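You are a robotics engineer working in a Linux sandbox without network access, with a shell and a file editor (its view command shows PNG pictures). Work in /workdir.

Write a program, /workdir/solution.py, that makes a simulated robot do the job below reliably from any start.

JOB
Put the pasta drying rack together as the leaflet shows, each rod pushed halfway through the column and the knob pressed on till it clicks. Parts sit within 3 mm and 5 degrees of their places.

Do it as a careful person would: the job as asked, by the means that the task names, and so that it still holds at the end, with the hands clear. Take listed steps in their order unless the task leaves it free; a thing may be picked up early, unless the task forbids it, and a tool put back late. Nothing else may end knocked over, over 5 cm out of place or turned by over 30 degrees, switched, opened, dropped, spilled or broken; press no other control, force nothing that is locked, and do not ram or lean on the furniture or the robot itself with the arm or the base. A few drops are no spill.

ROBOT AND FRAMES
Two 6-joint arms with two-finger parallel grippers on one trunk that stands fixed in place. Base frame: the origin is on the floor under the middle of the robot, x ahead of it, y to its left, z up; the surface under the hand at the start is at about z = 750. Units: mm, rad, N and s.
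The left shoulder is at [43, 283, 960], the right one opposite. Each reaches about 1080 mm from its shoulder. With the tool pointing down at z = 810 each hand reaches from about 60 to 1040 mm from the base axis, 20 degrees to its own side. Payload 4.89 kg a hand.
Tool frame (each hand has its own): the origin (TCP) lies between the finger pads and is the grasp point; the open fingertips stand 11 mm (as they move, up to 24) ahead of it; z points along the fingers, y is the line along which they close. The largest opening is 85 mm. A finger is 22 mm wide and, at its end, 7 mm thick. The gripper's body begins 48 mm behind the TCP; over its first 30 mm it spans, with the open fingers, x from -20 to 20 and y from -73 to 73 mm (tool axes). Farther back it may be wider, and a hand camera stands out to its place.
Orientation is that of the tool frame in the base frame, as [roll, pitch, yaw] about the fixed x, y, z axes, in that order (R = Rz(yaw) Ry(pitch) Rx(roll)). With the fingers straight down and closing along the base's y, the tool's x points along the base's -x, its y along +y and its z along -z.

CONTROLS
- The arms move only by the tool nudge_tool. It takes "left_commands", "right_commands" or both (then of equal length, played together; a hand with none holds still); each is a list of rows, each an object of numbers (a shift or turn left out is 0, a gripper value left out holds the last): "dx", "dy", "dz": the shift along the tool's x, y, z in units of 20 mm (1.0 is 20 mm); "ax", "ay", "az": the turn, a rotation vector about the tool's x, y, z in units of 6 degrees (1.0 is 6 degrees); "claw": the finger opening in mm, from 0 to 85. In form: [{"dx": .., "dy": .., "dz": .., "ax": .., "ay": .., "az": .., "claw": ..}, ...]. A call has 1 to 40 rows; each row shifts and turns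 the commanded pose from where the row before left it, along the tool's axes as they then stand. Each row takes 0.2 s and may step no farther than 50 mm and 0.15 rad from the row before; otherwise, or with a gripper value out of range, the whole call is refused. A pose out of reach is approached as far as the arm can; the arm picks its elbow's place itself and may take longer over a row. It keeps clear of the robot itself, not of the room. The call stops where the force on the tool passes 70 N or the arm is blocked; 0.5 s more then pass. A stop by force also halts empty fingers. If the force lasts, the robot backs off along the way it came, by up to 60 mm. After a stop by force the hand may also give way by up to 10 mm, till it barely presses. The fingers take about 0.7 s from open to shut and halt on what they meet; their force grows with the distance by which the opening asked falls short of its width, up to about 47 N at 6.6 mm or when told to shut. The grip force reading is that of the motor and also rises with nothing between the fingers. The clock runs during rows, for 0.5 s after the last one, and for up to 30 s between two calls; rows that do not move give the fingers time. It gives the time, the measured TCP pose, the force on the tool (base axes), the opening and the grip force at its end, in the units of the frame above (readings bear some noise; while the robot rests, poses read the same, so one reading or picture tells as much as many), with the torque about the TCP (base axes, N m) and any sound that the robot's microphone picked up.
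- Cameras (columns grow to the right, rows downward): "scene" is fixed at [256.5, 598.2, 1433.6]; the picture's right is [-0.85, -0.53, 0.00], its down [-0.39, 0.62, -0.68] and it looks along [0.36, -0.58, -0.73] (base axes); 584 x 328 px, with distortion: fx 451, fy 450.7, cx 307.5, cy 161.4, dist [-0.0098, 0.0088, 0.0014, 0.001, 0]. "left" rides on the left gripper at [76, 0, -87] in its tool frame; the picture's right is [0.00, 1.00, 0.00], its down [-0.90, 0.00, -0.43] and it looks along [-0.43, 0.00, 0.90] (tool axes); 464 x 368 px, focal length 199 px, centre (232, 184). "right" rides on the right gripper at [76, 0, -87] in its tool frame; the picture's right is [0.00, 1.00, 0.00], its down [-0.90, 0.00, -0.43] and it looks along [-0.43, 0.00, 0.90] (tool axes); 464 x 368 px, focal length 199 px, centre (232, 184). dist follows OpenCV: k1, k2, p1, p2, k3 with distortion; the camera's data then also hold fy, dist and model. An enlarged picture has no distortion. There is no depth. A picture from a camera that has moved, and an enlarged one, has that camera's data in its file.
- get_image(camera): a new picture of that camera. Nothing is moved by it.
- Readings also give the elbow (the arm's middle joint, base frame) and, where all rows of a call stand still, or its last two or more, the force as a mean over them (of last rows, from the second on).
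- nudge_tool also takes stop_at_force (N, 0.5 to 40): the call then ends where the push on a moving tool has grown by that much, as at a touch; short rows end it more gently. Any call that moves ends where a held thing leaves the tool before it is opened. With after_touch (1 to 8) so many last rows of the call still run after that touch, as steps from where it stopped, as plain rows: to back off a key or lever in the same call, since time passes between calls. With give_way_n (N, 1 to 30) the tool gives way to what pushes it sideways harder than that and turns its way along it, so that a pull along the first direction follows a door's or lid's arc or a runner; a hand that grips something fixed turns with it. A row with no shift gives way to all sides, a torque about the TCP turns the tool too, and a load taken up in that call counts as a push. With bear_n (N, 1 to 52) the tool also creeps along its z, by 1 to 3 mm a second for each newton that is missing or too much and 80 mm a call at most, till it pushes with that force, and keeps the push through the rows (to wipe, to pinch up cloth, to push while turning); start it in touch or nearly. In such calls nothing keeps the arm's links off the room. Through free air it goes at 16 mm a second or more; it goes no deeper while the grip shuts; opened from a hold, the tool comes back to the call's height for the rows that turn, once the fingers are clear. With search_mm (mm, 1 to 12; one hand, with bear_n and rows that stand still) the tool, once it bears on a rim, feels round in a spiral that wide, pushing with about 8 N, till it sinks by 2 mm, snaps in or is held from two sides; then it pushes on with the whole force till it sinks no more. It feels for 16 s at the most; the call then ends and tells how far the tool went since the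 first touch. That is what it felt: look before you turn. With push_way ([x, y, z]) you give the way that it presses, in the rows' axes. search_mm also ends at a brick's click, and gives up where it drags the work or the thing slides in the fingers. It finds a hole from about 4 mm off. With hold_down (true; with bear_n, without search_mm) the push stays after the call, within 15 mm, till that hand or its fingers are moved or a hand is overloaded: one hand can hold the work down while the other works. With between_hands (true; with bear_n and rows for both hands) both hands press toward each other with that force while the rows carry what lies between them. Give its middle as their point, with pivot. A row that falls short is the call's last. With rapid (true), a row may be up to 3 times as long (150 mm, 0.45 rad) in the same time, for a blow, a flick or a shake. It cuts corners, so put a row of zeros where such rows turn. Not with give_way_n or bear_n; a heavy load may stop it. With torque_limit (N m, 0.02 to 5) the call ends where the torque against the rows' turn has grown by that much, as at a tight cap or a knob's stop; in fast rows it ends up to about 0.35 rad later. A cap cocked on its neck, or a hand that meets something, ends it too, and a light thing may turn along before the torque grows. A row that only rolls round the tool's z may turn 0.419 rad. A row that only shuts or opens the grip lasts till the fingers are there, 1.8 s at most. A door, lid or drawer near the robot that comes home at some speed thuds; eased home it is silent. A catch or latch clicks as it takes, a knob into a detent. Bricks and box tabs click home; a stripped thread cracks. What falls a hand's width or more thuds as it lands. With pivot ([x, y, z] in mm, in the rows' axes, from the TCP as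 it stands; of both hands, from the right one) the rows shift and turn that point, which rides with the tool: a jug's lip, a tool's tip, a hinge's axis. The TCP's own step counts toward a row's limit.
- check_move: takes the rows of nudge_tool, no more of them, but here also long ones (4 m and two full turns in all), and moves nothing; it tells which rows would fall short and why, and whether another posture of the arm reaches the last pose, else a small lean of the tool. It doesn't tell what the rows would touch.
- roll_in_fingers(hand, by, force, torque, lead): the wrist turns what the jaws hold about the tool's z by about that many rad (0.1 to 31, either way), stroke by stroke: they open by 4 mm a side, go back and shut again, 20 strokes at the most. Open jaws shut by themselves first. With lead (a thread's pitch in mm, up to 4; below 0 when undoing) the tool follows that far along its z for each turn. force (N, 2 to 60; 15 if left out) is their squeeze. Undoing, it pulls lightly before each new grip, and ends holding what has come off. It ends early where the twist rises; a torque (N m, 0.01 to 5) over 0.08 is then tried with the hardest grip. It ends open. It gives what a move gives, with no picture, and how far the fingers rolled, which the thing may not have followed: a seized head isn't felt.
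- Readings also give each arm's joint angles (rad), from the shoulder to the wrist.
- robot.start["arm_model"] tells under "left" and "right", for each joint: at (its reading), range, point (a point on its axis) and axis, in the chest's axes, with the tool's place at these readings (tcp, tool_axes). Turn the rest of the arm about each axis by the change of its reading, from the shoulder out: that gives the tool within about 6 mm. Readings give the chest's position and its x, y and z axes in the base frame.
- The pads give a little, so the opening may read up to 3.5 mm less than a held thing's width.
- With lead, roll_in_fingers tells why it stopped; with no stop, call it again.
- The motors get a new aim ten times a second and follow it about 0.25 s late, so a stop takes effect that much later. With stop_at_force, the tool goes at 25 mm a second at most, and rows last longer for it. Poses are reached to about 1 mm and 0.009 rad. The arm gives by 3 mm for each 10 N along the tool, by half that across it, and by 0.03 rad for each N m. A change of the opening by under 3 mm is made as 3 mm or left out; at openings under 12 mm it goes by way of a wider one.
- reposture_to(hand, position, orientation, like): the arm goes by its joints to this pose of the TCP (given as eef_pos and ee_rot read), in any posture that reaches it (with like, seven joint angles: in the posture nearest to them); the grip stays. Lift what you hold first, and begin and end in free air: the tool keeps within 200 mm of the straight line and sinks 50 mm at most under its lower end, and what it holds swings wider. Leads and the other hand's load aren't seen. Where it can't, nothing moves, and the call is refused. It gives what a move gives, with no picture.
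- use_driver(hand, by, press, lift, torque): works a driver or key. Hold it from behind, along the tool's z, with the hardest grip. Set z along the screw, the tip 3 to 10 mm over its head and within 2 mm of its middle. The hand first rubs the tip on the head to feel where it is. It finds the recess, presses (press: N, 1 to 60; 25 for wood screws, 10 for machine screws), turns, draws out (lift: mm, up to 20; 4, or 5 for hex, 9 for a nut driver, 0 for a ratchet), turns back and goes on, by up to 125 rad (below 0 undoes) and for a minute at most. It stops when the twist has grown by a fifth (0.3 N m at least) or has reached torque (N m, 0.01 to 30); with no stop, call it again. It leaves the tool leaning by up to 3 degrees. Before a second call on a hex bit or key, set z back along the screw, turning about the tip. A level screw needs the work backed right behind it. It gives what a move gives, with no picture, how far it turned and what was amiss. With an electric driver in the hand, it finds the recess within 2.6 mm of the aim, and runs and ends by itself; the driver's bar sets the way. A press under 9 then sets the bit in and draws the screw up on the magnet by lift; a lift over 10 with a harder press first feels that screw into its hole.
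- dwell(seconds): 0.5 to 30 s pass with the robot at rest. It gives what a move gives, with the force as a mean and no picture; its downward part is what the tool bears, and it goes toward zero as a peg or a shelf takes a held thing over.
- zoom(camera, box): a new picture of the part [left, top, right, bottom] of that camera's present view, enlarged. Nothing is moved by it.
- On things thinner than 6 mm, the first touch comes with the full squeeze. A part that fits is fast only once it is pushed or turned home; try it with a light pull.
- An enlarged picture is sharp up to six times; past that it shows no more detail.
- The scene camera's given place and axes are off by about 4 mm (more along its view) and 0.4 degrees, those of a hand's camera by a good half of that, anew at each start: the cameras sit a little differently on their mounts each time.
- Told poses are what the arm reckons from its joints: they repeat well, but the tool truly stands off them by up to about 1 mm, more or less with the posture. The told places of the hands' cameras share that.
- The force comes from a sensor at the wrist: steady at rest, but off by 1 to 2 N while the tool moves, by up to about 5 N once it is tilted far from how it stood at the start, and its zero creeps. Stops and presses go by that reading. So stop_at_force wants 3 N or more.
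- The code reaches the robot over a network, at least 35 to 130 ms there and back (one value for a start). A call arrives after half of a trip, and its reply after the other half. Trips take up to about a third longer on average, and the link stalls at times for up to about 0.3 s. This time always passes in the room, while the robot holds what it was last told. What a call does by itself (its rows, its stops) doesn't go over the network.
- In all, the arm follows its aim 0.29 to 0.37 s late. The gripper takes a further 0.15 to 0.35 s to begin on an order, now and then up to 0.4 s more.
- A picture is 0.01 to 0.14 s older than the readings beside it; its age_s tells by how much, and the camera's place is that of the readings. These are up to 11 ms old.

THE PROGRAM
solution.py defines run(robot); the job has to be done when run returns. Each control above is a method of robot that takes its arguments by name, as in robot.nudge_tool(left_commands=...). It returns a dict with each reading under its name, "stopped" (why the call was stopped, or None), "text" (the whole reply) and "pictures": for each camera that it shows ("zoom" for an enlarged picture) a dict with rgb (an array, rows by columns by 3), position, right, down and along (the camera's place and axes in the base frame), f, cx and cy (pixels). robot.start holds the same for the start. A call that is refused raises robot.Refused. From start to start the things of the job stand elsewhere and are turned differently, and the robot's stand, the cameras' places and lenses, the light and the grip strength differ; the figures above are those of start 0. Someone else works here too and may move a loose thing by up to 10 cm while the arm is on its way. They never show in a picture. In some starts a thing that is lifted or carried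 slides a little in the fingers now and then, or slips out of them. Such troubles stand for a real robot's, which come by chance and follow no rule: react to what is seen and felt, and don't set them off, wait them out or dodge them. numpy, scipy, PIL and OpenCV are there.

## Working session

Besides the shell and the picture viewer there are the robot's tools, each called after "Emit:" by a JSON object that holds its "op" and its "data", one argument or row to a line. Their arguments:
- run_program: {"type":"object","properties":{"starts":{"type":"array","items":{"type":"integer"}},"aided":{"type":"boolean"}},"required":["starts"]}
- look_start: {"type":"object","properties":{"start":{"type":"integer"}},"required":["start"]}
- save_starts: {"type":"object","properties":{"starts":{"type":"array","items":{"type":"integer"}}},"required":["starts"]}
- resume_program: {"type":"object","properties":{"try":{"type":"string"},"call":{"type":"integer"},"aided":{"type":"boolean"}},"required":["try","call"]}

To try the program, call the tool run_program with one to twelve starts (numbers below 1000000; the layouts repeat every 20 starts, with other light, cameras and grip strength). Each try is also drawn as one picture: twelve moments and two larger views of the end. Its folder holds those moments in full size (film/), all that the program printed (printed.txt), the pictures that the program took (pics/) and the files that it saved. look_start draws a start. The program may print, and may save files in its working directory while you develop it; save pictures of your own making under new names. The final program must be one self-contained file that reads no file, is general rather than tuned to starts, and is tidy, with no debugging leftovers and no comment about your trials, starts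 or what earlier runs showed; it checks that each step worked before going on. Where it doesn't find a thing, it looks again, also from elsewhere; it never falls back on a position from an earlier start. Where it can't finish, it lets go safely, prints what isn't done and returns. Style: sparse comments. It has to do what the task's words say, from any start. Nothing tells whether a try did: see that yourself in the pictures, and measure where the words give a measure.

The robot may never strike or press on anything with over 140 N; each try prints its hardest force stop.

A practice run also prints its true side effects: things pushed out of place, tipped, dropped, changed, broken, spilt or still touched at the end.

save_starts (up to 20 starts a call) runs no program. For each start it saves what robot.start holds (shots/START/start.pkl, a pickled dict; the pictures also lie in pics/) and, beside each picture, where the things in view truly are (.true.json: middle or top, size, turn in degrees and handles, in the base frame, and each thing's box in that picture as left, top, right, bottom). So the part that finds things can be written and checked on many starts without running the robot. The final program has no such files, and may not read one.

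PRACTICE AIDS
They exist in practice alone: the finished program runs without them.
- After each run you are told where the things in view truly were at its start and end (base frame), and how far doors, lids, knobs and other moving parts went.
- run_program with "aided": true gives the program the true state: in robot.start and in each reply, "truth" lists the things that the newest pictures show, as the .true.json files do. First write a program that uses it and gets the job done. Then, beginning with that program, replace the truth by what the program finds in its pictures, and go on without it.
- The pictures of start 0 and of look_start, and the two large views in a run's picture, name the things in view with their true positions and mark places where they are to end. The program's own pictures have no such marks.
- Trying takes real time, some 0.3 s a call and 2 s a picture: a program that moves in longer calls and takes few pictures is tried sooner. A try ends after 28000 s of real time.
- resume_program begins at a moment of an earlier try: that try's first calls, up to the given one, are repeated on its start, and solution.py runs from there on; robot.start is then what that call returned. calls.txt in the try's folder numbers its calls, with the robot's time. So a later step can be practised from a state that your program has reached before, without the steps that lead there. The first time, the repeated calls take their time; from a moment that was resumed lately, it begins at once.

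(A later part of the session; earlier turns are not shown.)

```bash
cd /workdir/dev; ls -la; cat m0_head.py m1_parts.py m2_arm.py
```

```text
total 124
drwxr-xr-x 2 agent agent  4096 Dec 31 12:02 .
drwxr-xr-x 7 agent agent  4096 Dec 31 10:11 ..
-rw-r--r-- 1 agent agent  2633 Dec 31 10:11 base0.py
-rw-r--r-- 1 agent agent  1892 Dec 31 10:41 g2.py
-rw-r--r-- 1 agent agent  1546 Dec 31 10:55 g3.py
-rw-r--r-- 1 agent agent  1071 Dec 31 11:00 g4.py
-rw-r--r-- 1 agent agent  3303 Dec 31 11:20 g5.py
-rw-r--r-- 1 agent agent  1488 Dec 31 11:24 g6.py
-rw-r--r-- 1 agent agent  2321 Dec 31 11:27 g7.py
-rw-r--r-- 1 agent agent  1984 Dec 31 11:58 g8.py
-rw-r--r-- 1 agent agent   303 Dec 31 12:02 g9.py
-rw-r--r-- 1 agent agent  3228 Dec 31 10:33 geo.py
-rw-r--r-- 1 agent agent  4512 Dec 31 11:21 grip.pkl
-rw-r--r-- 1 agent agent  1872 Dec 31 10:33 m0_head.py
-rw-r--r-- 1 agent agent  4571 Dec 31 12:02 m1_parts.py
-rw-r--r-- 1 agent agent  5548 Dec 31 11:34 m2_arm.py
-rw-r--r-- 1 agent agent 14371 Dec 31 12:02 m3_vision.py
-rw-r--r-- 1 agent agent   511 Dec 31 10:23 mont.py
-rw-r--r-- 1 agent agent  1519 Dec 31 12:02 o1.py
-rw-r--r-- 1 agent agent  1155 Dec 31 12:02 off.py
-rw-r--r-- 1 agent agent  3289 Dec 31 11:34 t1.py
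-rw-r--r-- 1 agent agent   777 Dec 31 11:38 t2.py
-rw-r--r-- 1 agent agent  1600 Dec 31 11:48 t3.py
-rw-r--r-- 1 agent agent  1864 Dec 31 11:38 tH.py
"""Assembles the pasta drying rack: column into the foot, six rods from the bottom up, then the knob."""
import cv2
import numpy as np
from scipy import ndimage
from scipy.optimize import least_squares
from scipy.spatial.transform import Rotation

X, Y, Z = np.eye(3)


def unit(v):
    v = np.asarray(v, float)
    return v / np.maximum(np.linalg.norm(v, axis=-1, keepdims=True), 1e-12)


def rot(vector):
    return Rotation.from_rotvec(vector).as_matrix()


def rotvec(matrix):
    return Rotation.from_matrix(matrix).as_rotvec()


def heading(angle):
    return np.array([np.cos(angle), np.sin(angle), 0.0])


def azimuth(v):
    return float(np.arctan2(v[1], v[0]))


def wrap(angle, period=2 * np.pi):
    return (angle + period / 2) % period - period / 2


def between(a, b):
    return float(np.arccos(np.clip(unit(a) @ unit(b), -1, 1)))


def frame(z, x):
    z = unit(z)
    x = unit(x - z * (x @ z))
    return np.c_[x, np.cross(z, x), z]


norm, rad = np.linalg.norm, np.radians


class Pose:
    def __init__(self, p=(0, 0, 0), R=None):
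        self.p = np.array(p, float)
        self.R = np.eye(3) if R is None else np.array(R, float)
        self.x, self.y, self.z = self.R.T

    def __matmul__(self, other):
        return Pose(self(other.p), self.R @ other.R)

    def __call__(self, points):
        return np.asarray(points, float) @ self.R.T + self.p

    def __add__(self, shift):
        return Pose(self.p + shift, self.R)

    def inv(self):
        return Pose(-self.p @ self.R, self.R.T)

    def turned(self, vector, about):
        turn = rot(vector)
        return Pose(about + turn @ (self.p - about), turn @ self.R)

    def nudged(self, six):
        return self @ Pose(six[:3], rot(six[3:6]))

    def toward(self, other, share):
        return Pose(self.p + share * (other.p - self.p), rot(share * rotvec(other.R @ self.R.T)) @ self.R)


# ---------------------------------------------------------------- parts
# Turned parts have their axis along z. The column's origin is its shoulder, the foot's the mouth of its mortise.

TABLE = 750.0
FOOT_HALF, FOOT_THICK = 85.0, 24.0
COLUMN_RADIUS, COLUMN_TOP, PEG, TENON = 17.0, 260.0, 9.0, 20.0
ROD_HALF, HOLE_RADIUS = 150.0, 5.25
HOLES = [Pose([0, 0, 140 + 20 * k], frame(heading(rad(105 + 30 * k)), Z)) for k in range(6)]
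KNOB_BASE, KNOB_LYING = 19.0, rad(80)

COLUMN_PROFILE = np.array([(0, 0), (0, 17), (260, 17), (260, 5), (269, 4.8), (269, 0)])
ROD_PROFILE = np.array([(-150, 0), (-150, 3.2), (-145.5, 5), (145.5, 5), (150, 3.2), (150, 0)])
KNOB_PROFILE = np.array([(-19, 0), (-19, 13), (-11, 13), (-11, 12), (-7.5, 14.3), (-3, 16), (3.5, 16),
                         (9.5, 12.8), (14, 8.2), (14, 0)])
LEAFLET_HALF, LEAFLET_SLOPE = 210.0, np.array([136.0, 0, 265.0])

MOUNT = Pose([75.8, 0, -86.6], frame(np.array([-0.4303, 0, 0.9027]), Y))
OPEN_GRIPPER_EDGES = np.array([
    (4.9, -42.5, 11.05, -6.4, -42.5, 11.0), (-10.25, -42.5, 6.6, -10.3, -42.5, -24.5),
    (9.6, -48.6, 10.4, 9.85, -44.7, 9.5), (16.7, -28.65, -49.5, 16.5, -20.4, -59.05),
    (10.15, -14.3, -47.8, 10.15, -7.8, -47.8), (10.3, -6.4, -48.3, 10.1, -1.05, -49.65),
    (7.6, -55.4, -5.3, 7.7, -55.4, -20.75), (7.3, -62.35, -31.35, 6.9, -68.05, -32.85),
    (12.4, -72.8, -36.9, 12.55, -73.45, -40.0), (11.05, -49.1, 6.8, 11.05, -49.15, 1.5)])


# An outline has one row for each edge point that the eye sees: its place, its tangent,
# and 1 where it belongs to a telling feature (an end, a hole) rather than to a long side.

def straight(a, b, spacing=5.0, telling=0):
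    a, b = np.asarray(a, float), np.asarray(b, float)
    count = max(int(norm(b - a) / spacing), 2)
    points = a + np.outer((np.arange(count) + 0.5) / count, b - a)
    return np.c_[points, np.tile(np.r_[unit(b - a), telling], (count, 1))]


def ring(z, radius, count=36):
    out = np.array([heading(a) for a in np.arange(count) * 2 * np.pi / count])
    return np.c_[radius * out + z * Z, np.cross(Z, out), np.ones(count)]


def turned_outline(profile, eye, spacing):
    normals = unit(np.diff(profile, axis=0)[:, ::-1] * [-1, 1])
    parts = []
    for i, (nz, nr) in enumerate(normals):
        (z0, r0), (z1, r1) = profile[i:i + 2]
        graze = (nr * r0 - nz * (eye[2] - z0)) / max(nr * norm(eye[:2]), 1e-9)
        if abs(graze) < 1:
            for side in (-1, 1):
                out = heading(azimuth(eye) + side * np.arccos(graze))
                parts.append(straight(r0 * out + z0 * Z, r1 * out + z1 * Z, spacing, z1 - z0 < 20))
        pz, pr = normals[i - 1]
        if i and pr * nz - pz * nr > 0:
            rim = ring(z0, r0)
            outward = rim[:, :2] @ eye[:2] / r0 - r0
            before, after = pr * outward + pz * (eye[2] - z0) > 0, nr * outward + nz * (eye[2] - z0) > 0
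            parts.append(rim[before | after if pr * nr + pz * nz < 0.2 else before ^ after])
    outline = np.vstack(parts)
    sight = outline[:, None, :3] + unit(eye - outline[:, :3])[:, None] * np.arange(1.0, 36, 1.5)[:, None]
    solid = np.interp(sight[..., 2], *profile.T, left=0, right=0)
    return outline[(norm(sight[..., :2], axis=-1) > solid - 0.1).all(1)]


def rod_outline(eye):
    return turned_outline(ROD_PROFILE, eye, 4.0)


def knob_outline(eye):
    outline = turned_outline(KNOB_PROFILE, eye, 2.0)
    return np.vstack([outline, ring(-KNOB_BASE, 5.2, 16)]) if unit(eye + KNOB_BASE * Z)[2] < -0.4 else outline


def column_outline(eye):
    parts = [turned_outline(COLUMN_PROFILE, eye, 4.0)]
    for hole in HOLES:
        for side in (-1, 1):
            rim = ring(0, HOLE_RADIUS, 24)
            rim[:, 2] = side * np.sqrt(COLUMN_RADIUS ** 2 - rim[:, 1] ** 2)
            points = hole(rim[:, :3])
            rim[:, :6] = np.c_[points, unit(np.roll(points, 1, 0) - np.roll(points, -1, 0))]
            parts.append(rim[(unit(points * [1, 1, 0]) * unit(eye - points)).sum(1) > 0.4])
    return np.vstack(parts)


def foot_outline(eye):
    parts = []
    for out in (X, Y, -X, -Y):
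        middle, along = (FOOT_HALF - 0.3) * out, (FOOT_HALF - 4) * np.cross(Z, out)
        if eye @ out > FOOT_HALF:
            middle = middle - FOOT_THICK * Z
        parts.append(straight(middle - along, middle + along, telling=1))
    return np.vstack(parts)


def gripper_outline(eye):
    edges = np.vstack([OPEN_GRIPPER_EDGES, OPEN_GRIPPER_EDGES * [1, -1, 1, 1, -1, 1]])
    return np.vstack([straight(*MOUNT.inv()(edge.reshape(2, 3)), norm(edge[3:] - edge[:3]) / 8.5, 1) for edge in edges])


# ---------------------------------------------------------------- arms

UPPER, FORE, WRIST_SIDE, WRIST_OUT, TOOL = 425.0, 392.0, 134.0, 100.0, 242.0
DOWN = frame(-Z, -X)


class Trouble(Exception):
    pass


class Box:
    def __init__(self, pose, half):
        self.into, self.half = pose.inv(), np.asarray(half, float)

    def distance(self, points):
        over = np.abs(self.into(points)) - self.half
        return norm(np.maximum(over, 0), axis=-1) + np.minimum(over.max(-1), 0)


class Capsule:
    def __init__(self, a, b, radius):
        self.a, self.ab, self.radius = a, b - a, radius

    def distance(self, points):
        share = np.clip((points - self.a) @ self.ab / max(self.ab @ self.ab, 1e-9), 0, 1)
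        return norm(points - self.a - share[..., None] * self.ab, axis=-1) - self.radius


def beads(a, b, radius, count):
    return np.c_[np.linspace(a, b, count), np.full(count, radius)]


def fingertip(opening):
    return np.sqrt(57.0 ** 2 - (opening / 2 - 6) ** 2) - 33


def gripper_balls(opening):
    y, tip = opening / 2, fingertip(opening)
    half = [(x, y + 4, tip - d, 5.5) for x in (-6, 6) for d in (5, 12)]
    half += [(0, y + 7, tip - 24, 11), (0, y + 10, tip - 38, 14), (0, y + 20, tip - 52, 17),
             (0, y / 2 + 38, tip / 2 - 60, 17), (0, 52, -70, 17), (0, 22, -66, 21), (0, 22, -90, 22)]
    half = np.array(half, float)
    middle = [(0, 0, -64, 19), (83, 0, -101, 23), (55, 0, -116, 11)]
    return np.vstack([half, half * [1, -1, 1, 1], middle, beads([0, 0, -130], [0, 0, -260], 45, 6)])


class Arm:
    """Kinematics of one arm, with the elbow up and the wrist unflipped."""

    def __init__(self, name, start):
        model = start["arm_model"][name]
        self.side = 1 if name == "right" else -1
        self.base = np.array(start["chest position"]) + model["point"][0]
        self.low, self.high = np.delete(model["range"], 2, axis=0).T

    def forward(self, q):
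        q = np.atleast_2d(q)
        turn = self.side * q[:, 0]
        out = np.c_[np.cos(turn), np.sin(turn), 0 * turn]
        inward = self.side * np.cross(Z, out)

        def pitched(angle):
            return np.sin(angle)[:, None] * out + np.cos(angle)[:, None] * Z

        pitch = q[:, 1] + q[:, 2] - q[:, 3] + np.pi / 2
        link = pitched(pitch)
        elbow = self.base + UPPER * pitched(q[:, 1])
        wrist = elbow + FORE * pitched(q[:, 1] + q[:, 2])
        knuckle = wrist + WRIST_SIDE * inward
        z = np.sin(q[:, 4:5]) * pitched(pitch + np.pi / 2) + np.cos(q[:, 4:5]) * inward
        x = -np.cos(q[:, 5:]) * link - self.side * np.sin(q[:, 5:]) * np.cross(z, link)
        limbs = [(self.base + 138 * inward, elbow + 138 * inward, 66, 7), (elbow, wrist, 52, 8),
                 (wrist - 15 * inward, knuckle, 46, 4), (knuckle - 20 * link, knuckle + 60 * link, 46, 3)]
        centres = np.concatenate([np.linspace(a, b, n, axis=1) for a, b, _, n in limbs], axis=1)
        radii = np.concatenate([np.full(n, r) for _, _, r, n in limbs])
        return knuckle + WRIST_OUT * link + TOOL * z, np.stack([x, np.cross(z, x), z], axis=2), centres, radii

    def poses(self, q):
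        return [Pose(p, R) for p, R in zip(*self.forward(q)[:2])]

    def solve(self, pose):
        d = pose.p - TOOL * pose.z - self.base
        if norm(d[:2]) < WRIST_SIDE + 60:
            return None
        turn = azimuth(d) - np.arcsin(self.side * WRIST_SIDE / norm(d[:2]))
        out, inward = heading(turn), self.side * heading(turn + np.pi / 2)
        pitch = np.arctan2(pose.z @ out, pose.z[2]) - np.pi / 2
        link = np.sin(pitch) * out + np.cos(pitch) * Z
        r, h = (d - WRIST_OUT * link) @ out, (d - WRIST_OUT * link)[2]
        bend = (r * r + h * h - UPPER ** 2 - FORE ** 2) / (2 * UPPER * FORE)
        if not -1 < bend < np.cos(0.3):
            return None
        q3 = np.arccos(bend)
        q2 = np.arctan2(r, h) - np.arctan2(FORE * np.sin(q3), UPPER + FORE * bend)
        q = np.array([self.side * turn, q2, q3, wrap(q2 + q3 + np.pi / 2 - pitch - 1.8) + 1.8,
                      between(pose.z, inward), self.side * np.arctan2(link @ pose.y, -link @ pose.x)])
        inside = (q > self.low + 0.08).all() and (q < self.high - 0.08).all() and 0.25 < q[4] < 2.75
        return q if inside else None

    def solve_all(self, poses):
        path = []
        for pose in poses:
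            q = self.solve(pose)
            if q is None or (path and np.abs(q - path[-1]).max() > 1.0):
                return None
            path.append(q)

    def balls(self, q, carried):
        p, R, centres, radii = self.forward(q)
        hand = p[:, None] + np.einsum("nij,kj->nki", R, carried[:, :3])
        return np.concatenate([centres, hand], axis=1), np.r_[radii, carried[:, 3]]

    @staticmethod
    def strain(q):
        q = np.atleast_2d(q)
        worst = (np.maximum(0.9 - q[:, 2], 0) + np.maximum(q[:, 2] - 2.5, 0)
                 + np.maximum(np.abs(q[:, 4] - 1.45) - 0.9, 0) + np.maximum(np.abs(q[:, 5]) - 2.6, 0))
        return float(worst.max())


def line(a, b, step, turn=0.12):
    count = int(np.ceil(max(norm(b.p - a.p) / step, norm(rotvec(b.R @ a.R.T)) / turn, 1e-6)))
    return [a.toward(b, (i + 1) / count) for i in range(count)]


def as_rows(start, poses):
    rows = []
    for pose in poses:
        step = start.inv() @ pose
        values = np.r_[step.p / 20, np.degrees(rotvec(step.R)) / 6]
        rows.append(dict(zip(("dx", "dy", "dz", "ax", "ay", "az"), map(float, values))))
        start = pose
    return rows
```

```bash
cd /workdir/dev; cat m3_vision.py off.py o1.py mont.py tH.py; ls ../runs
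```

```text
# ---------------------------------------------------------------- seeing

def sample(image, uv):
    uv = np.clip(uv, -1e4, 1e4).astype(np.float32)
    return cv2.remap(image, uv[..., 0], uv[..., 1], cv2.INTER_LINEAR, borderValue=0)


class View:
    """A hand camera's picture, placed by the tool's reading and the camera's measured mount."""

    def __init__(self, picture, tool, mount, opening, blockers=()):
        self.rgb = picture["rgb"].astype(np.float32)
        self.tone = cv2.GaussianBlur(16 * np.sqrt(self.rgb + 10), (0, 0), 0.7)
        self.size = np.array(self.rgb.shape[1::-1])
        self.f, self.centre = picture["f"], np.array([picture["cx"], picture["cy"]]) - 0.5
        self.tool, self.camera, self.opening, self.blockers = tool, tool @ mount, opening, list(blockers)
        self.fields = {}

    def project(self, points):
        local = self.camera.inv()(points)
        return self.centre + self.f * local[..., :2] / np.maximum(local[..., 2:], 1.0)

    def rays(self, uv):
        flat = (np.asarray(uv, float) - self.centre) / self.f
        return unit(flat @ self.camera.R[:, :2].T + self.camera.z)

    def on_level(self, uv, height):
        rays = self.rays(uv)
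        return self.camera.p + rays * (height - self.camera.p[2]) / np.minimum(rays[..., 2:], -0.02)

    def pixels(self):
        return np.stack(np.meshgrid(*map(np.arange, self.size)), axis=-1)

    def scale(self, point):
        return self.f / max((point - self.camera.p) @ self.camera.z, 30.0)

    def sees(self, points):
        uv = self.project(points)
        seen = ((uv > 3) & (uv < self.size - 4)).all(-1)
        eye, local = self.tool.inv()(self.camera.p), self.tool.inv()(points)
        tip, inner = fingertip(self.opening), self.opening / 2
        for x in (12, 0, -11):
            share = (x - eye[0]) / np.minimum(local[..., 0] - eye[0], -1e-6)
            y, z = (eye[i] + share * (local[..., i] - eye[i]) for i in (1, 2))
            gap = np.interp(z, [-80, tip - 42, tip - 37], [7, inner + 2, inner - 0.3])
            outer = inner + np.interp(tip - z, [0, 16, 34, 46, 70], [9, 15, 17, 40, 62])
            seen &= ~((share < 1) & (z < tip + 1) & ((np.abs(y) > gap) & (np.abs(y) < outer) | (z < -46)))
        sight = points - self.camera.p
        for bar in self.blockers:
            across = sight - np.multiply.outer(sight @ unit(bar.ab), unit(bar.ab))
            share = across @ (bar.a - self.camera.p) / np.maximum((across ** 2).sum(-1), 1e-9)
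            seen &= bar.distance(self.camera.p + np.clip(share, 0, 1)[..., None] * sight) > 0
        return seen

    def visible(self, outline, pose):
        rows = outline(pose.inv()(self.camera.p))
        return rows[self.sees(pose(rows[:, :3]))]

    def contour(self, rows, pose):
        uv = self.project(pose(rows[:, :3]))
        along = unit(self.project(pose(rows[:, :3] + 0.1 * rows[:, 3:6])) - uv)
        return uv, along[:, ::-1] * [1, -1]

    def edge_field(self, blur):
        """Edge directions as doubled angles, so that clutter averages out when blurred."""
        if blur not in self.fields:
            gy, gx = np.gradient(self.tone, axis=(0, 1))
            xx, yy, xy = (gx * gx).sum(2), (gy * gy).sum(2), (gx * gy).sum(2)
            field = np.dstack([xx - yy, 2 * xy]) / (xx + yy + 50)[..., None]
            self.fields[blur] = cv2.GaussianBlur(field, (0, 0), blur) * np.float32(np.hypot(1, blur / 1.5))
        return self.fields[blur]

    def edges(self, uv, normal, span):
        steps = np.arange(-span - 1, span + 1.01, 0.5)
        across = uv[:, None] + steps[:, None] * normal[:, None]
        along = (normal[:, ::-1] * [1, -1])[:, None]
        shade = sum(sample(self.tone, np.clip(across + k * along, 0, self.size - 1)) for k in (-1, 0, 1)) / 3
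        slope = norm(ndimage.gaussian_filter1d(shade, 1.2, axis=1, order=1, mode="nearest"), axis=2) * 2
        a, b, c = slope[:, :-2], slope[:, 1:-1], slope[:, 2:]
        peaks = np.where((b >= a) & (b > c) & (b > 2.5), b ** 0.7 * np.exp(-0.7 * (steps[1:-1] / span) ** 2), 0)
        best = np.arange(len(uv)), peaks.argmax(1)
        offset = steps[1:-1][best[1]] + np.clip(0.25 * (a - c)[best] / np.minimum((a - 2 * b + c)[best], -1e-6), -1, 1)
        return uv + offset[:, None] * normal, peaks[best] > 0


def scatter(guess, changes, points):
    turns = Rotation.from_rotvec(changes[:, 3:]).as_matrix()
    return guess(points @ turns.transpose(0, 2, 1) + changes[:, None, :3])


def evolve(score, reach, count):
    random = np.random.default_rng(0)
    changes = np.vstack([np.zeros(6), random.uniform(-1, 1, (count, 6)), random.normal(0, 0.2, (count // 4, 6))])
    for spread in (0.2, 0.1, 0.05, 0.025, 0.012):
        scores = score(changes * reach, spread) - 0.01 * (changes ** 2).sum(1)
        best = changes[np.argsort(-scores)[:20]]
        changes = np.vstack([best, np.repeat(best, 20, 0) + random.normal(0, spread, (400, 6))])
    return best[0] * reach, scores.max()


def search(views, outline, guess, reach, about=(0, 0, 0), count=1200):
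    """The pose within reach (mm and degrees in the part's axes) whose outline lies best on edges."""
    reach = np.r_[reach[:3], rad(reach[3:])]
    pivot = guess @ Pose(about)
    marks = []
    for view in views:
        rows = view.visible(outline, guess)
        if len(rows) > 5:
            nx, ny = view.contour(rows, guess)[1].T
            telling = rows[:, 6] > 0
            weight = np.where(telling, 1 / max(telling.sum(), 25), 1 / max((~telling).sum(), 25))
            points = rows[:, :3] - about
            swing = norm(view.project(scatter(pivot, np.diag(reach), points)) - view.project(pivot(points)), axis=2)
            marks.append((view, points, np.c_[nx * nx - ny * ny, 2 * nx * ny] * (weight / weight.sum())[:, None],
                          np.median(swing, axis=1).max()))

    def score(changes, spread):
        total = np.zeros(len(changes))
        for view, points, wanted, swing in marks:
            field = view.edge_field(int(np.clip(round(0.6 * spread * swing), 1, 4)))
            total += (sample(field, view.project(scatter(pivot, changes, points))) * wanted).sum((1, 2))
        return total / len(views)

    change, best = evolve(score, reach, count)
    return pivot.nudged(change) @ Pose(about).inv(), best


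def fit(views, outline, guess, reach, about=(0, 0, 0), count=1200):
    """Search, then settle on the edges. Gives the pose and the share of the outline seen in the worst view."""
    pivot, back = guess @ Pose(about), Pose(about).inv()
    start = pivot.inv() @ search(views, outline, guess, reach, about, count)[0] @ Pose(about)
    # Pictures from other postures than the last may be off by the arm's own error.
    slack = [0.6 * v.scale(pivot.p) if norm(v.camera.p - views[-1].camera.p) > 2 else 1e-3 for v in views]
    sigma = np.maximum(np.r_[np.array(reach[:3]) / 2, rad(reach[3:]) / 2, np.repeat(slack, 2)], 1e-6)
    x = np.r_[start.p, rotvec(start.R), np.zeros(2 * len(views))]

    def misses(x, marks):
        pose = pivot.nudged(x) @ back
        return [((view.project(pose(rows[:, :3])) + x[6 + 2 * i:8 + 2 * i] - found) * normal).sum(1) + 99 * ~seen
                for i, view, rows, found, normal, seen in marks]

    for span in (4.0, 2.5, 2.0):
        pose, marks = pivot.nudged(x) @ back, []
        for i, view in enumerate(views):
            rows = view.visible(outline, pose)
            if len(rows) < 8:
                return pose, 0.0
            uv, normal = view.contour(rows, pose)
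            found, seen = view.edges(uv + x[6 + 2 * i:8 + 2 * i], normal, span)
            marks.append((i, view, rows, found, normal, seen))
        miss = np.concatenate(misses(x, marks))
        slope = np.array([np.concatenate(misses(x + d, marks)) - miss for d in np.diag(sigma) * 0.01]).T * 100
        step = np.zeros(len(x))
        for _ in range(12):
            weight = 250 / max(len(miss), 60) / (1 + ((miss + slope @ step) / (0.35 * span)) ** 2) ** 2
            step = -np.linalg.solve((slope.T * weight) @ slope + np.eye(len(x)), (slope.T * weight) @ miss + x / sigma)
        x = x + step * sigma
    shares = []
    for miss, (_, _, rows, *_) in zip(misses(x, marks), marks):
        hits, telling = np.abs(miss) < 1.2, rows[:, 6] > 0
        shares.append(np.mean([hits[part].mean() for part in (telling, ~telling) if part.sum() > 3]))
    return pivot.nudged(x) @ back, float(min(shares))


def greenness(view):
    r, g, b = cv2.split(cv2.GaussianBlur(view.rgb, (0, 0), 1))
    return (g > 1.1 * r + 3) & (b > 0.9 * r) & (b < 1.25 * g)


def table_outline(views):
    points = []
    for view in views:
        ground = view.on_level(view.pixels(), TABLE)
        green = ndimage.binary_opening(greenness(view) & (norm(ground[..., :2], axis=-1) < 1500), iterations=3)
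        labels, _ = ndimage.label(green)
        points.append(ground[green & (np.bincount(labels.ravel())[labels] > 2500)][::5, :2])
    points = np.vstack(points).astype(np.float32)
    if len(points) < 100:
        raise Trouble("the table is not in sight")
    return cv2.convexHull(points)[:, 0].astype(float)


def depth_inside(polygon, points):
    sides = unit(np.roll(polygon, -1, 0) - polygon)
    inward = sides[:, ::-1] * [-1, 1]
    return (points[..., :2] @ inward.T - (polygon * inward).sum(1)).min(-1)


def leaflet_border(margin):
    up, rows = unit(LEAFLET_SLOPE), np.linspace(0.05, 0.95, 12)[:, None]
    across = (2 * rows - 1) * LEAFLET_HALF * Y
    return np.stack([across - margin * up, rows * LEAFLET_SLOPE + (LEAFLET_HALF + margin) * Y,
                     rows * LEAFLET_SLOPE - (LEAFLET_HALF + margin) * Y, across + LEAFLET_SLOPE + margin * up])


def find_leaflet(views):
    guess = Pose([900, 0, TABLE])
    pale = []
    for view in views:
        rgb = cv2.medianBlur(view.rgb, 5)
        tint = np.ptp(rgb, axis=2) / (rgb.max(2) + 1)
        paper = np.clip((rgb.min(2) - 70) / 50, 0, 1) * np.clip((0.3 - tint) / 0.1, 0, 1) * ~greenness(view)
        pale.append(((paper - 0.5) * view.sees(view.camera.p + 400 * view.rays(view.pixels()))).astype(np.float32))

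    def score(changes, spread):
        total = np.zeros(len(changes))
        for margin, weight in ((-50, 0.4), (-12, 0.6), (12, -1.0)):
            points = scatter(guess, changes, leaflet_border(margin).reshape(-1, 3))
            for view, paper in zip(views, pale):
                total += weight * sample(cv2.GaussianBlur(paper, (0, 0), 20 * spread + 1), view.project(points)).mean(1)
        return 4 * total / len(views)

    change, best = evolve(score, np.array([250, 450, 0, 0, 0, 0.5]), 5000)
    return guess.nudged(change) if best > 1.2 else None


def find_bars(view, usable, height, length, width):
    """Pale rectangles that lie level at that height, best first, as (score, middle, direction)."""
    thin = width < 20
    shade = (view.rgb[..., 0] + view.rgb[..., 2]) / 2 if thin else view.rgb[..., 0]
    layers = np.dstack([np.where(usable, shade, 0), np.where(usable, shade, 255)]).astype(np.float32)
    cell = 2.0 if thin else 3.0
    inset, outset = (round(d / cell) for d in (max(width / 2 - 14, 0), width / 2 + 5 + width / 14))
    span = round(length / cell) | 1

    def scan(middle, half, yaw):
        axes = rot(Z * yaw)
        extent = np.ceil(np.abs(axes[:2, :2].T) @ half / cell).astype(int)
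        corner = middle - cell * axes[:, :2] @ extent
        lens = np.array([[view.f, 0, view.centre[0]], [0, view.f, view.centre[1]], [0, 0, 1]])
        warp = lens @ view.camera.R.T @ np.c_[cell * axes[:, :2], corner - view.camera.p]
        inner, outer = cv2.split(cv2.warpPerspective(layers, warp, tuple(2 * extent + 1),
                                                     flags=cv2.INTER_LINEAR | cv2.WARP_INVERSE_MAP))
        inner = cv2.dilate(inner, np.ones((3, 1))) if thin else cv2.erode(inner, np.ones((5, 3)))
        step = np.minimum(*(np.roll(inner, s * inset, 0) - np.roll(outer, s * outset, 0) for s in (-1, 1)))
        ridge = np.maximum(step, 0) ** 2 / (step ** 2 + 500)
        within, around = (cv2.blur(ridge, (n, 3), borderType=cv2.BORDER_CONSTANT) * n for n in (span, span + 30))
        score = (2 * within - around) / span
        rows, columns = np.nonzero((score > 0.3) & (score == cv2.dilate(score, np.ones((9, 41)))))
        return [(score[r, c], corner + cell * axes[:, :2] @ [c, r], yaw) for r, c in zip(rows, columns)]

    ground = view.on_level(view.pixels()[usable], height)
    if len(ground) < 100:
        return []
    low, high = ground.min(0), ground.max(0)
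    coarse = rad(2.5 if thin else 5)
    hits = [hit for yaw in np.arange(0, np.pi, coarse) for hit in scan((low + high) / 2, (high - low)[:2] / 2 + 9, yaw)]
    bars = []
    for _, middle, yaw in sorted(hits, key=lambda hit: -hit[0]):
        if len(bars) < 9 and all(norm(np.cross(middle - m, d)) > width + 2 or norm(middle - m) > length / 2
                                 or abs(heading(yaw) @ d) < 0.97 for _, m, d in bars):
            near = [hit for turn in np.linspace(-0.6, 0.6, 7) * coarse
                    for hit in scan(middle, np.full(2, length / 2 + 60), yaw + turn)
                    if norm(np.cross(hit[1] - middle, heading(yaw))) < 8]
            if near:
                score, middle, yaw = max(near, key=lambda hit: hit[0])
                bars.append((score, middle, heading(yaw)))
    return sorted(bars, key=lambda bar: -bar[0])


def red_blobs(view, usable):
    """Picture places of red patches as large as the knob, likeliest first."""
    r, g, b = cv2.split(cv2.GaussianBlur(view.rgb, (0, 0), 0.8))
    red = (r > 1.6 * g + 8) & (np.abs(g - b) < 0.3 * (r - g)) & usable
    blobs = []
    for contour in cv2.findContours(red.astype(np.uint8), cv2.RETR_EXTERNAL, cv2.CHAIN_APPROX_NONE)[0]:
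        m = cv2.moments(cv2.convexHull(contour))
        if m["m00"] > 15:
            uv = np.array([m["m10"], m["m01"]]) / m["m00"]
            size = m["m00"] * (view.rays(uv) @ view.camera.z) / (850 * view.scale(view.on_level(uv, TABLE + 22)) ** 2)
            if 0.3 < size < 1.8:
                blobs.append((abs(np.log(size)), uv))
    return [uv for _, uv in sorted(blobs, key=lambda blob: blob[0])]


def crossing(origins, rays):
    flats = [np.eye(3) - np.outer(ray, ray) for ray in rays]
    return np.linalg.solve(sum(flats), sum(flat @ origin for flat, origin in zip(flats, origins)))
import pickle,json,time,glob,sys
from PIL import Image
exec(''.join(open('/workdir/dev/'+f).read() for f in('m0_head.py','m1_parts.py','m2_arm.py','m3_vision.py')))
np.set_printoptions(suppress=True,linewidth=170,precision=2)
MT={'left':MOUNT.nudged(np.array([0.83,-0.4,3.2,-1.03e-3,2.49e-3,-0.69e-3])),'right':MOUNT.nudged(np.array([1.77,-0.9,-0.85,-1.47e-3,3.36e-3,1.36e-3]))}
def toolof(l,h): return Pose(l[h+'_eef_pos'],Rotation.from_euler('xyz',l[h+'_ee_rot']).as_matrix())
def load(f,h):
    d=pickle.load(open('/workdir/runs/'+f+'.pkl','rb'));return View(d['pic'],toolof(d['last'],h),MT[h],d['last'][h+'_grip_width'])
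def overlay(v,outline,pose,txt=''):
    im=v.rgb.astype(np.uint8).copy()
    for u in v.project(pose(v.visible(outline,pose)[:,:3])): cv2.circle(im,(int(round(u[0])),int(round(u[1]))),1,(0,80,255),-1)
    cv2.putText(im,txt,(3,14),0,.45,(255,0,255));return im
def sheet(ims,cols=4,name='/workdir/pics/m.png'):
    ims=list(ims)+[ims[0]*0]*(-len(ims)%cols)
    Image.fromarray(np.vstack([np.hstack(ims[i:i+cols]) for i in range(0,len(ims),cols)])).save(name)
def six(a,b):
    d=a.inv()@b;return np.r_[d.p,np.degrees(rotvec(d.R))]
from off import *
S,xs=pickle.load(open('grip.pkl','rb'))
for s in range(0,40,2):
    d=pickle.load(open(f'../shots/{s+(s>=20)}/start.pkl','rb'));vs=[];t=time.time();o=[]
    th={}
    for c in('scene','left','right'):
        for x in json.load(open(f'../shots/{s+(s>=20)}/pics/000_{c}.true.json'))['things']: th.setdefault(x['name'],{})[tuple(x['centre'])]=x
    for i,h in enumerate(('left','right')):
        v=View(d['pictures'][h],Pose(),MOUNT,85); v.sees=lambda p:np.ones(p.shape[:-1],bool)
        P,q=fit([v],gripper_outline,MOUNT,(5,5,9,.35,.35,.35),count=3000); m=MOUNT@P.inv()@MOUNT
        o+=[np.abs(six(MOUNT,m)[:3]-xs[2*(s+(s>=20))+i][:3]).max().round(1),round(q,2)]
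        vs.append(View(d['pictures'][h],toolof(d,h),m,85))
    T=table_outline(vs);L=find_leaflet(vs)
    if 'pasta rack leaflet' in th and L is not None: o+=['leaf',(L([92,0,0])-list(th['pasta rack leaflet'])[0])[:2].round()]
    else: o+=['leaf',L is not None]
    for nm,v,a in(('pasta rack foot',vs[0],(774,170,170)),('rack column',vs[0],(783,275,34)),('drying rod',vs[1],(775,300,10))):
        g=v.on_level(v.pixels(),TABLE);us=v.sees(g)&(depth_inside(T,g)>-10)
        b=find_bars(v,us,*a);o+=[nm[-4:],' '.join('%.2f/%d'%(x[0],min(norm((x[1]-c)[:2]) for c in th[nm])) for x in b[:7 if 'rod' in nm else 2])]
    v=vs[0];g=v.on_level(v.pixels(),TABLE);us=v.sees(g)&(depth_inside(T,g)>-10)
    o+=['knob',[int(norm((v.on_level(u,772)-list(th['rack knob'])[0])[:2])) for u in red_blobs(v,us)]]
    print(s,*o,round(time.time()-t,1))
import sys
from PIL import Image, ImageDraw
# usage: mont.py out cols rot files...
out,cols,rot=sys.argv[1],int(sys.argv[2]),int(sys.argv[3]); fs=sys.argv[4:]
ims=[Image.open(f).convert('RGB').rotate(rot,expand=True) for f in fs]
w=max(i.width for i in ims);h=max(i.height for i in ims)
W=Image.new('RGB',(w*cols,h*((len(ims)+cols-1)//cols)))
for k,i in enumerate(ims):
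    ImageDraw.Draw(i).text((3,3),'/'.join(fs[k].split('/')[-2:])[-40:],fill=(255,0,255))
    W.paste(i,((k%cols)*w,(k//cols)*h))
W.save(out)

import pickle
from PIL import Image
np.set_printoptions(suppress=True,linewidth=160,precision=2)
class H:
    def __init__(s,robot,name,st):
        s.r=robot;s.n=name;s.arm=Arm(name,robot.start);s.st=st;s.aim=s.pose()
    def pose(s): return Pose(s.st['l'][s.n+'_eef_pos'],Rotation.from_euler('xyz',s.st['l'][s.n+'_ee_rot']).as_matrix())
    def send(s,rows,**kw):
        for i in range(0,len(rows),40):
            l=s.st['l']=s.r.nudge_tool(**{s.n+'_commands':rows[i:i+40]},**kw)
            if l['stopped']: break
        extra=[t for t in l['text'].split('\n') if not t.startswith(('left','right','chest','time'))]
        print(s.n,l['time'],s.pose().p,'err',s.pose().p-s.aim.p,rotvec(s.pose().R@s.aim.R.T)*1e3,'F',l[s.n+'_ft_force'],l[s.n+'_moment'],'w',l[s.n+'_grip_width'],l[s.n+'_gripper_force'],l['stopped'] or '',extra or '')
        if l['stopped'] or 'bear_n' in kw: s.aim=s.pose()
    def line(s,T,step=40,**kw):
        rows=as_rows(s.aim,line(s.aim,T,step));s.aim=T;s.send(rows,**kw)
    def joint(s,T):
        a,b=s.arm.solve(s.aim),s.arm.solve(T)
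        n=int(max(abs(a-b).sum()/.14,norm(T.p-s.aim.p)/30))+1
        rows=as_rows(s.aim,s.arm.poses(np.linspace(a,b,n+1)[1:]));s.aim=T;s.send(rows)
    def claw(s,w): s.send([{'claw':w}]+[{}]*2)
    def shot(s,name,box=None,cam=None):
        r=s.r.get_image(camera=cam or s.n) if box is None else s.r.zoom(camera=s.n,box=[int(b) for b in box])
        pic=list(r['pictures'].values())[0];Image.fromarray(pic['rgb']).save(name+'.png')
        pickle.dump(dict(pic=pic,truth=r.get('truth'),last={k:v for k,v in s.st['l'].items() if k!='pictures'}),open(name+'.pkl','wb'))
        print(name,[(t['name'][-6:],t['centre'],t['yaw'],t['tilt']) for t in r['truth'] if 'board' not in t['name'] and 'leaf' not in t['name'] and not('rod' in t['name'] and t['centre'][2]<780)])
        return r['truth']
002_start0
003_start0
005_start0
006_start0
007_start0
```

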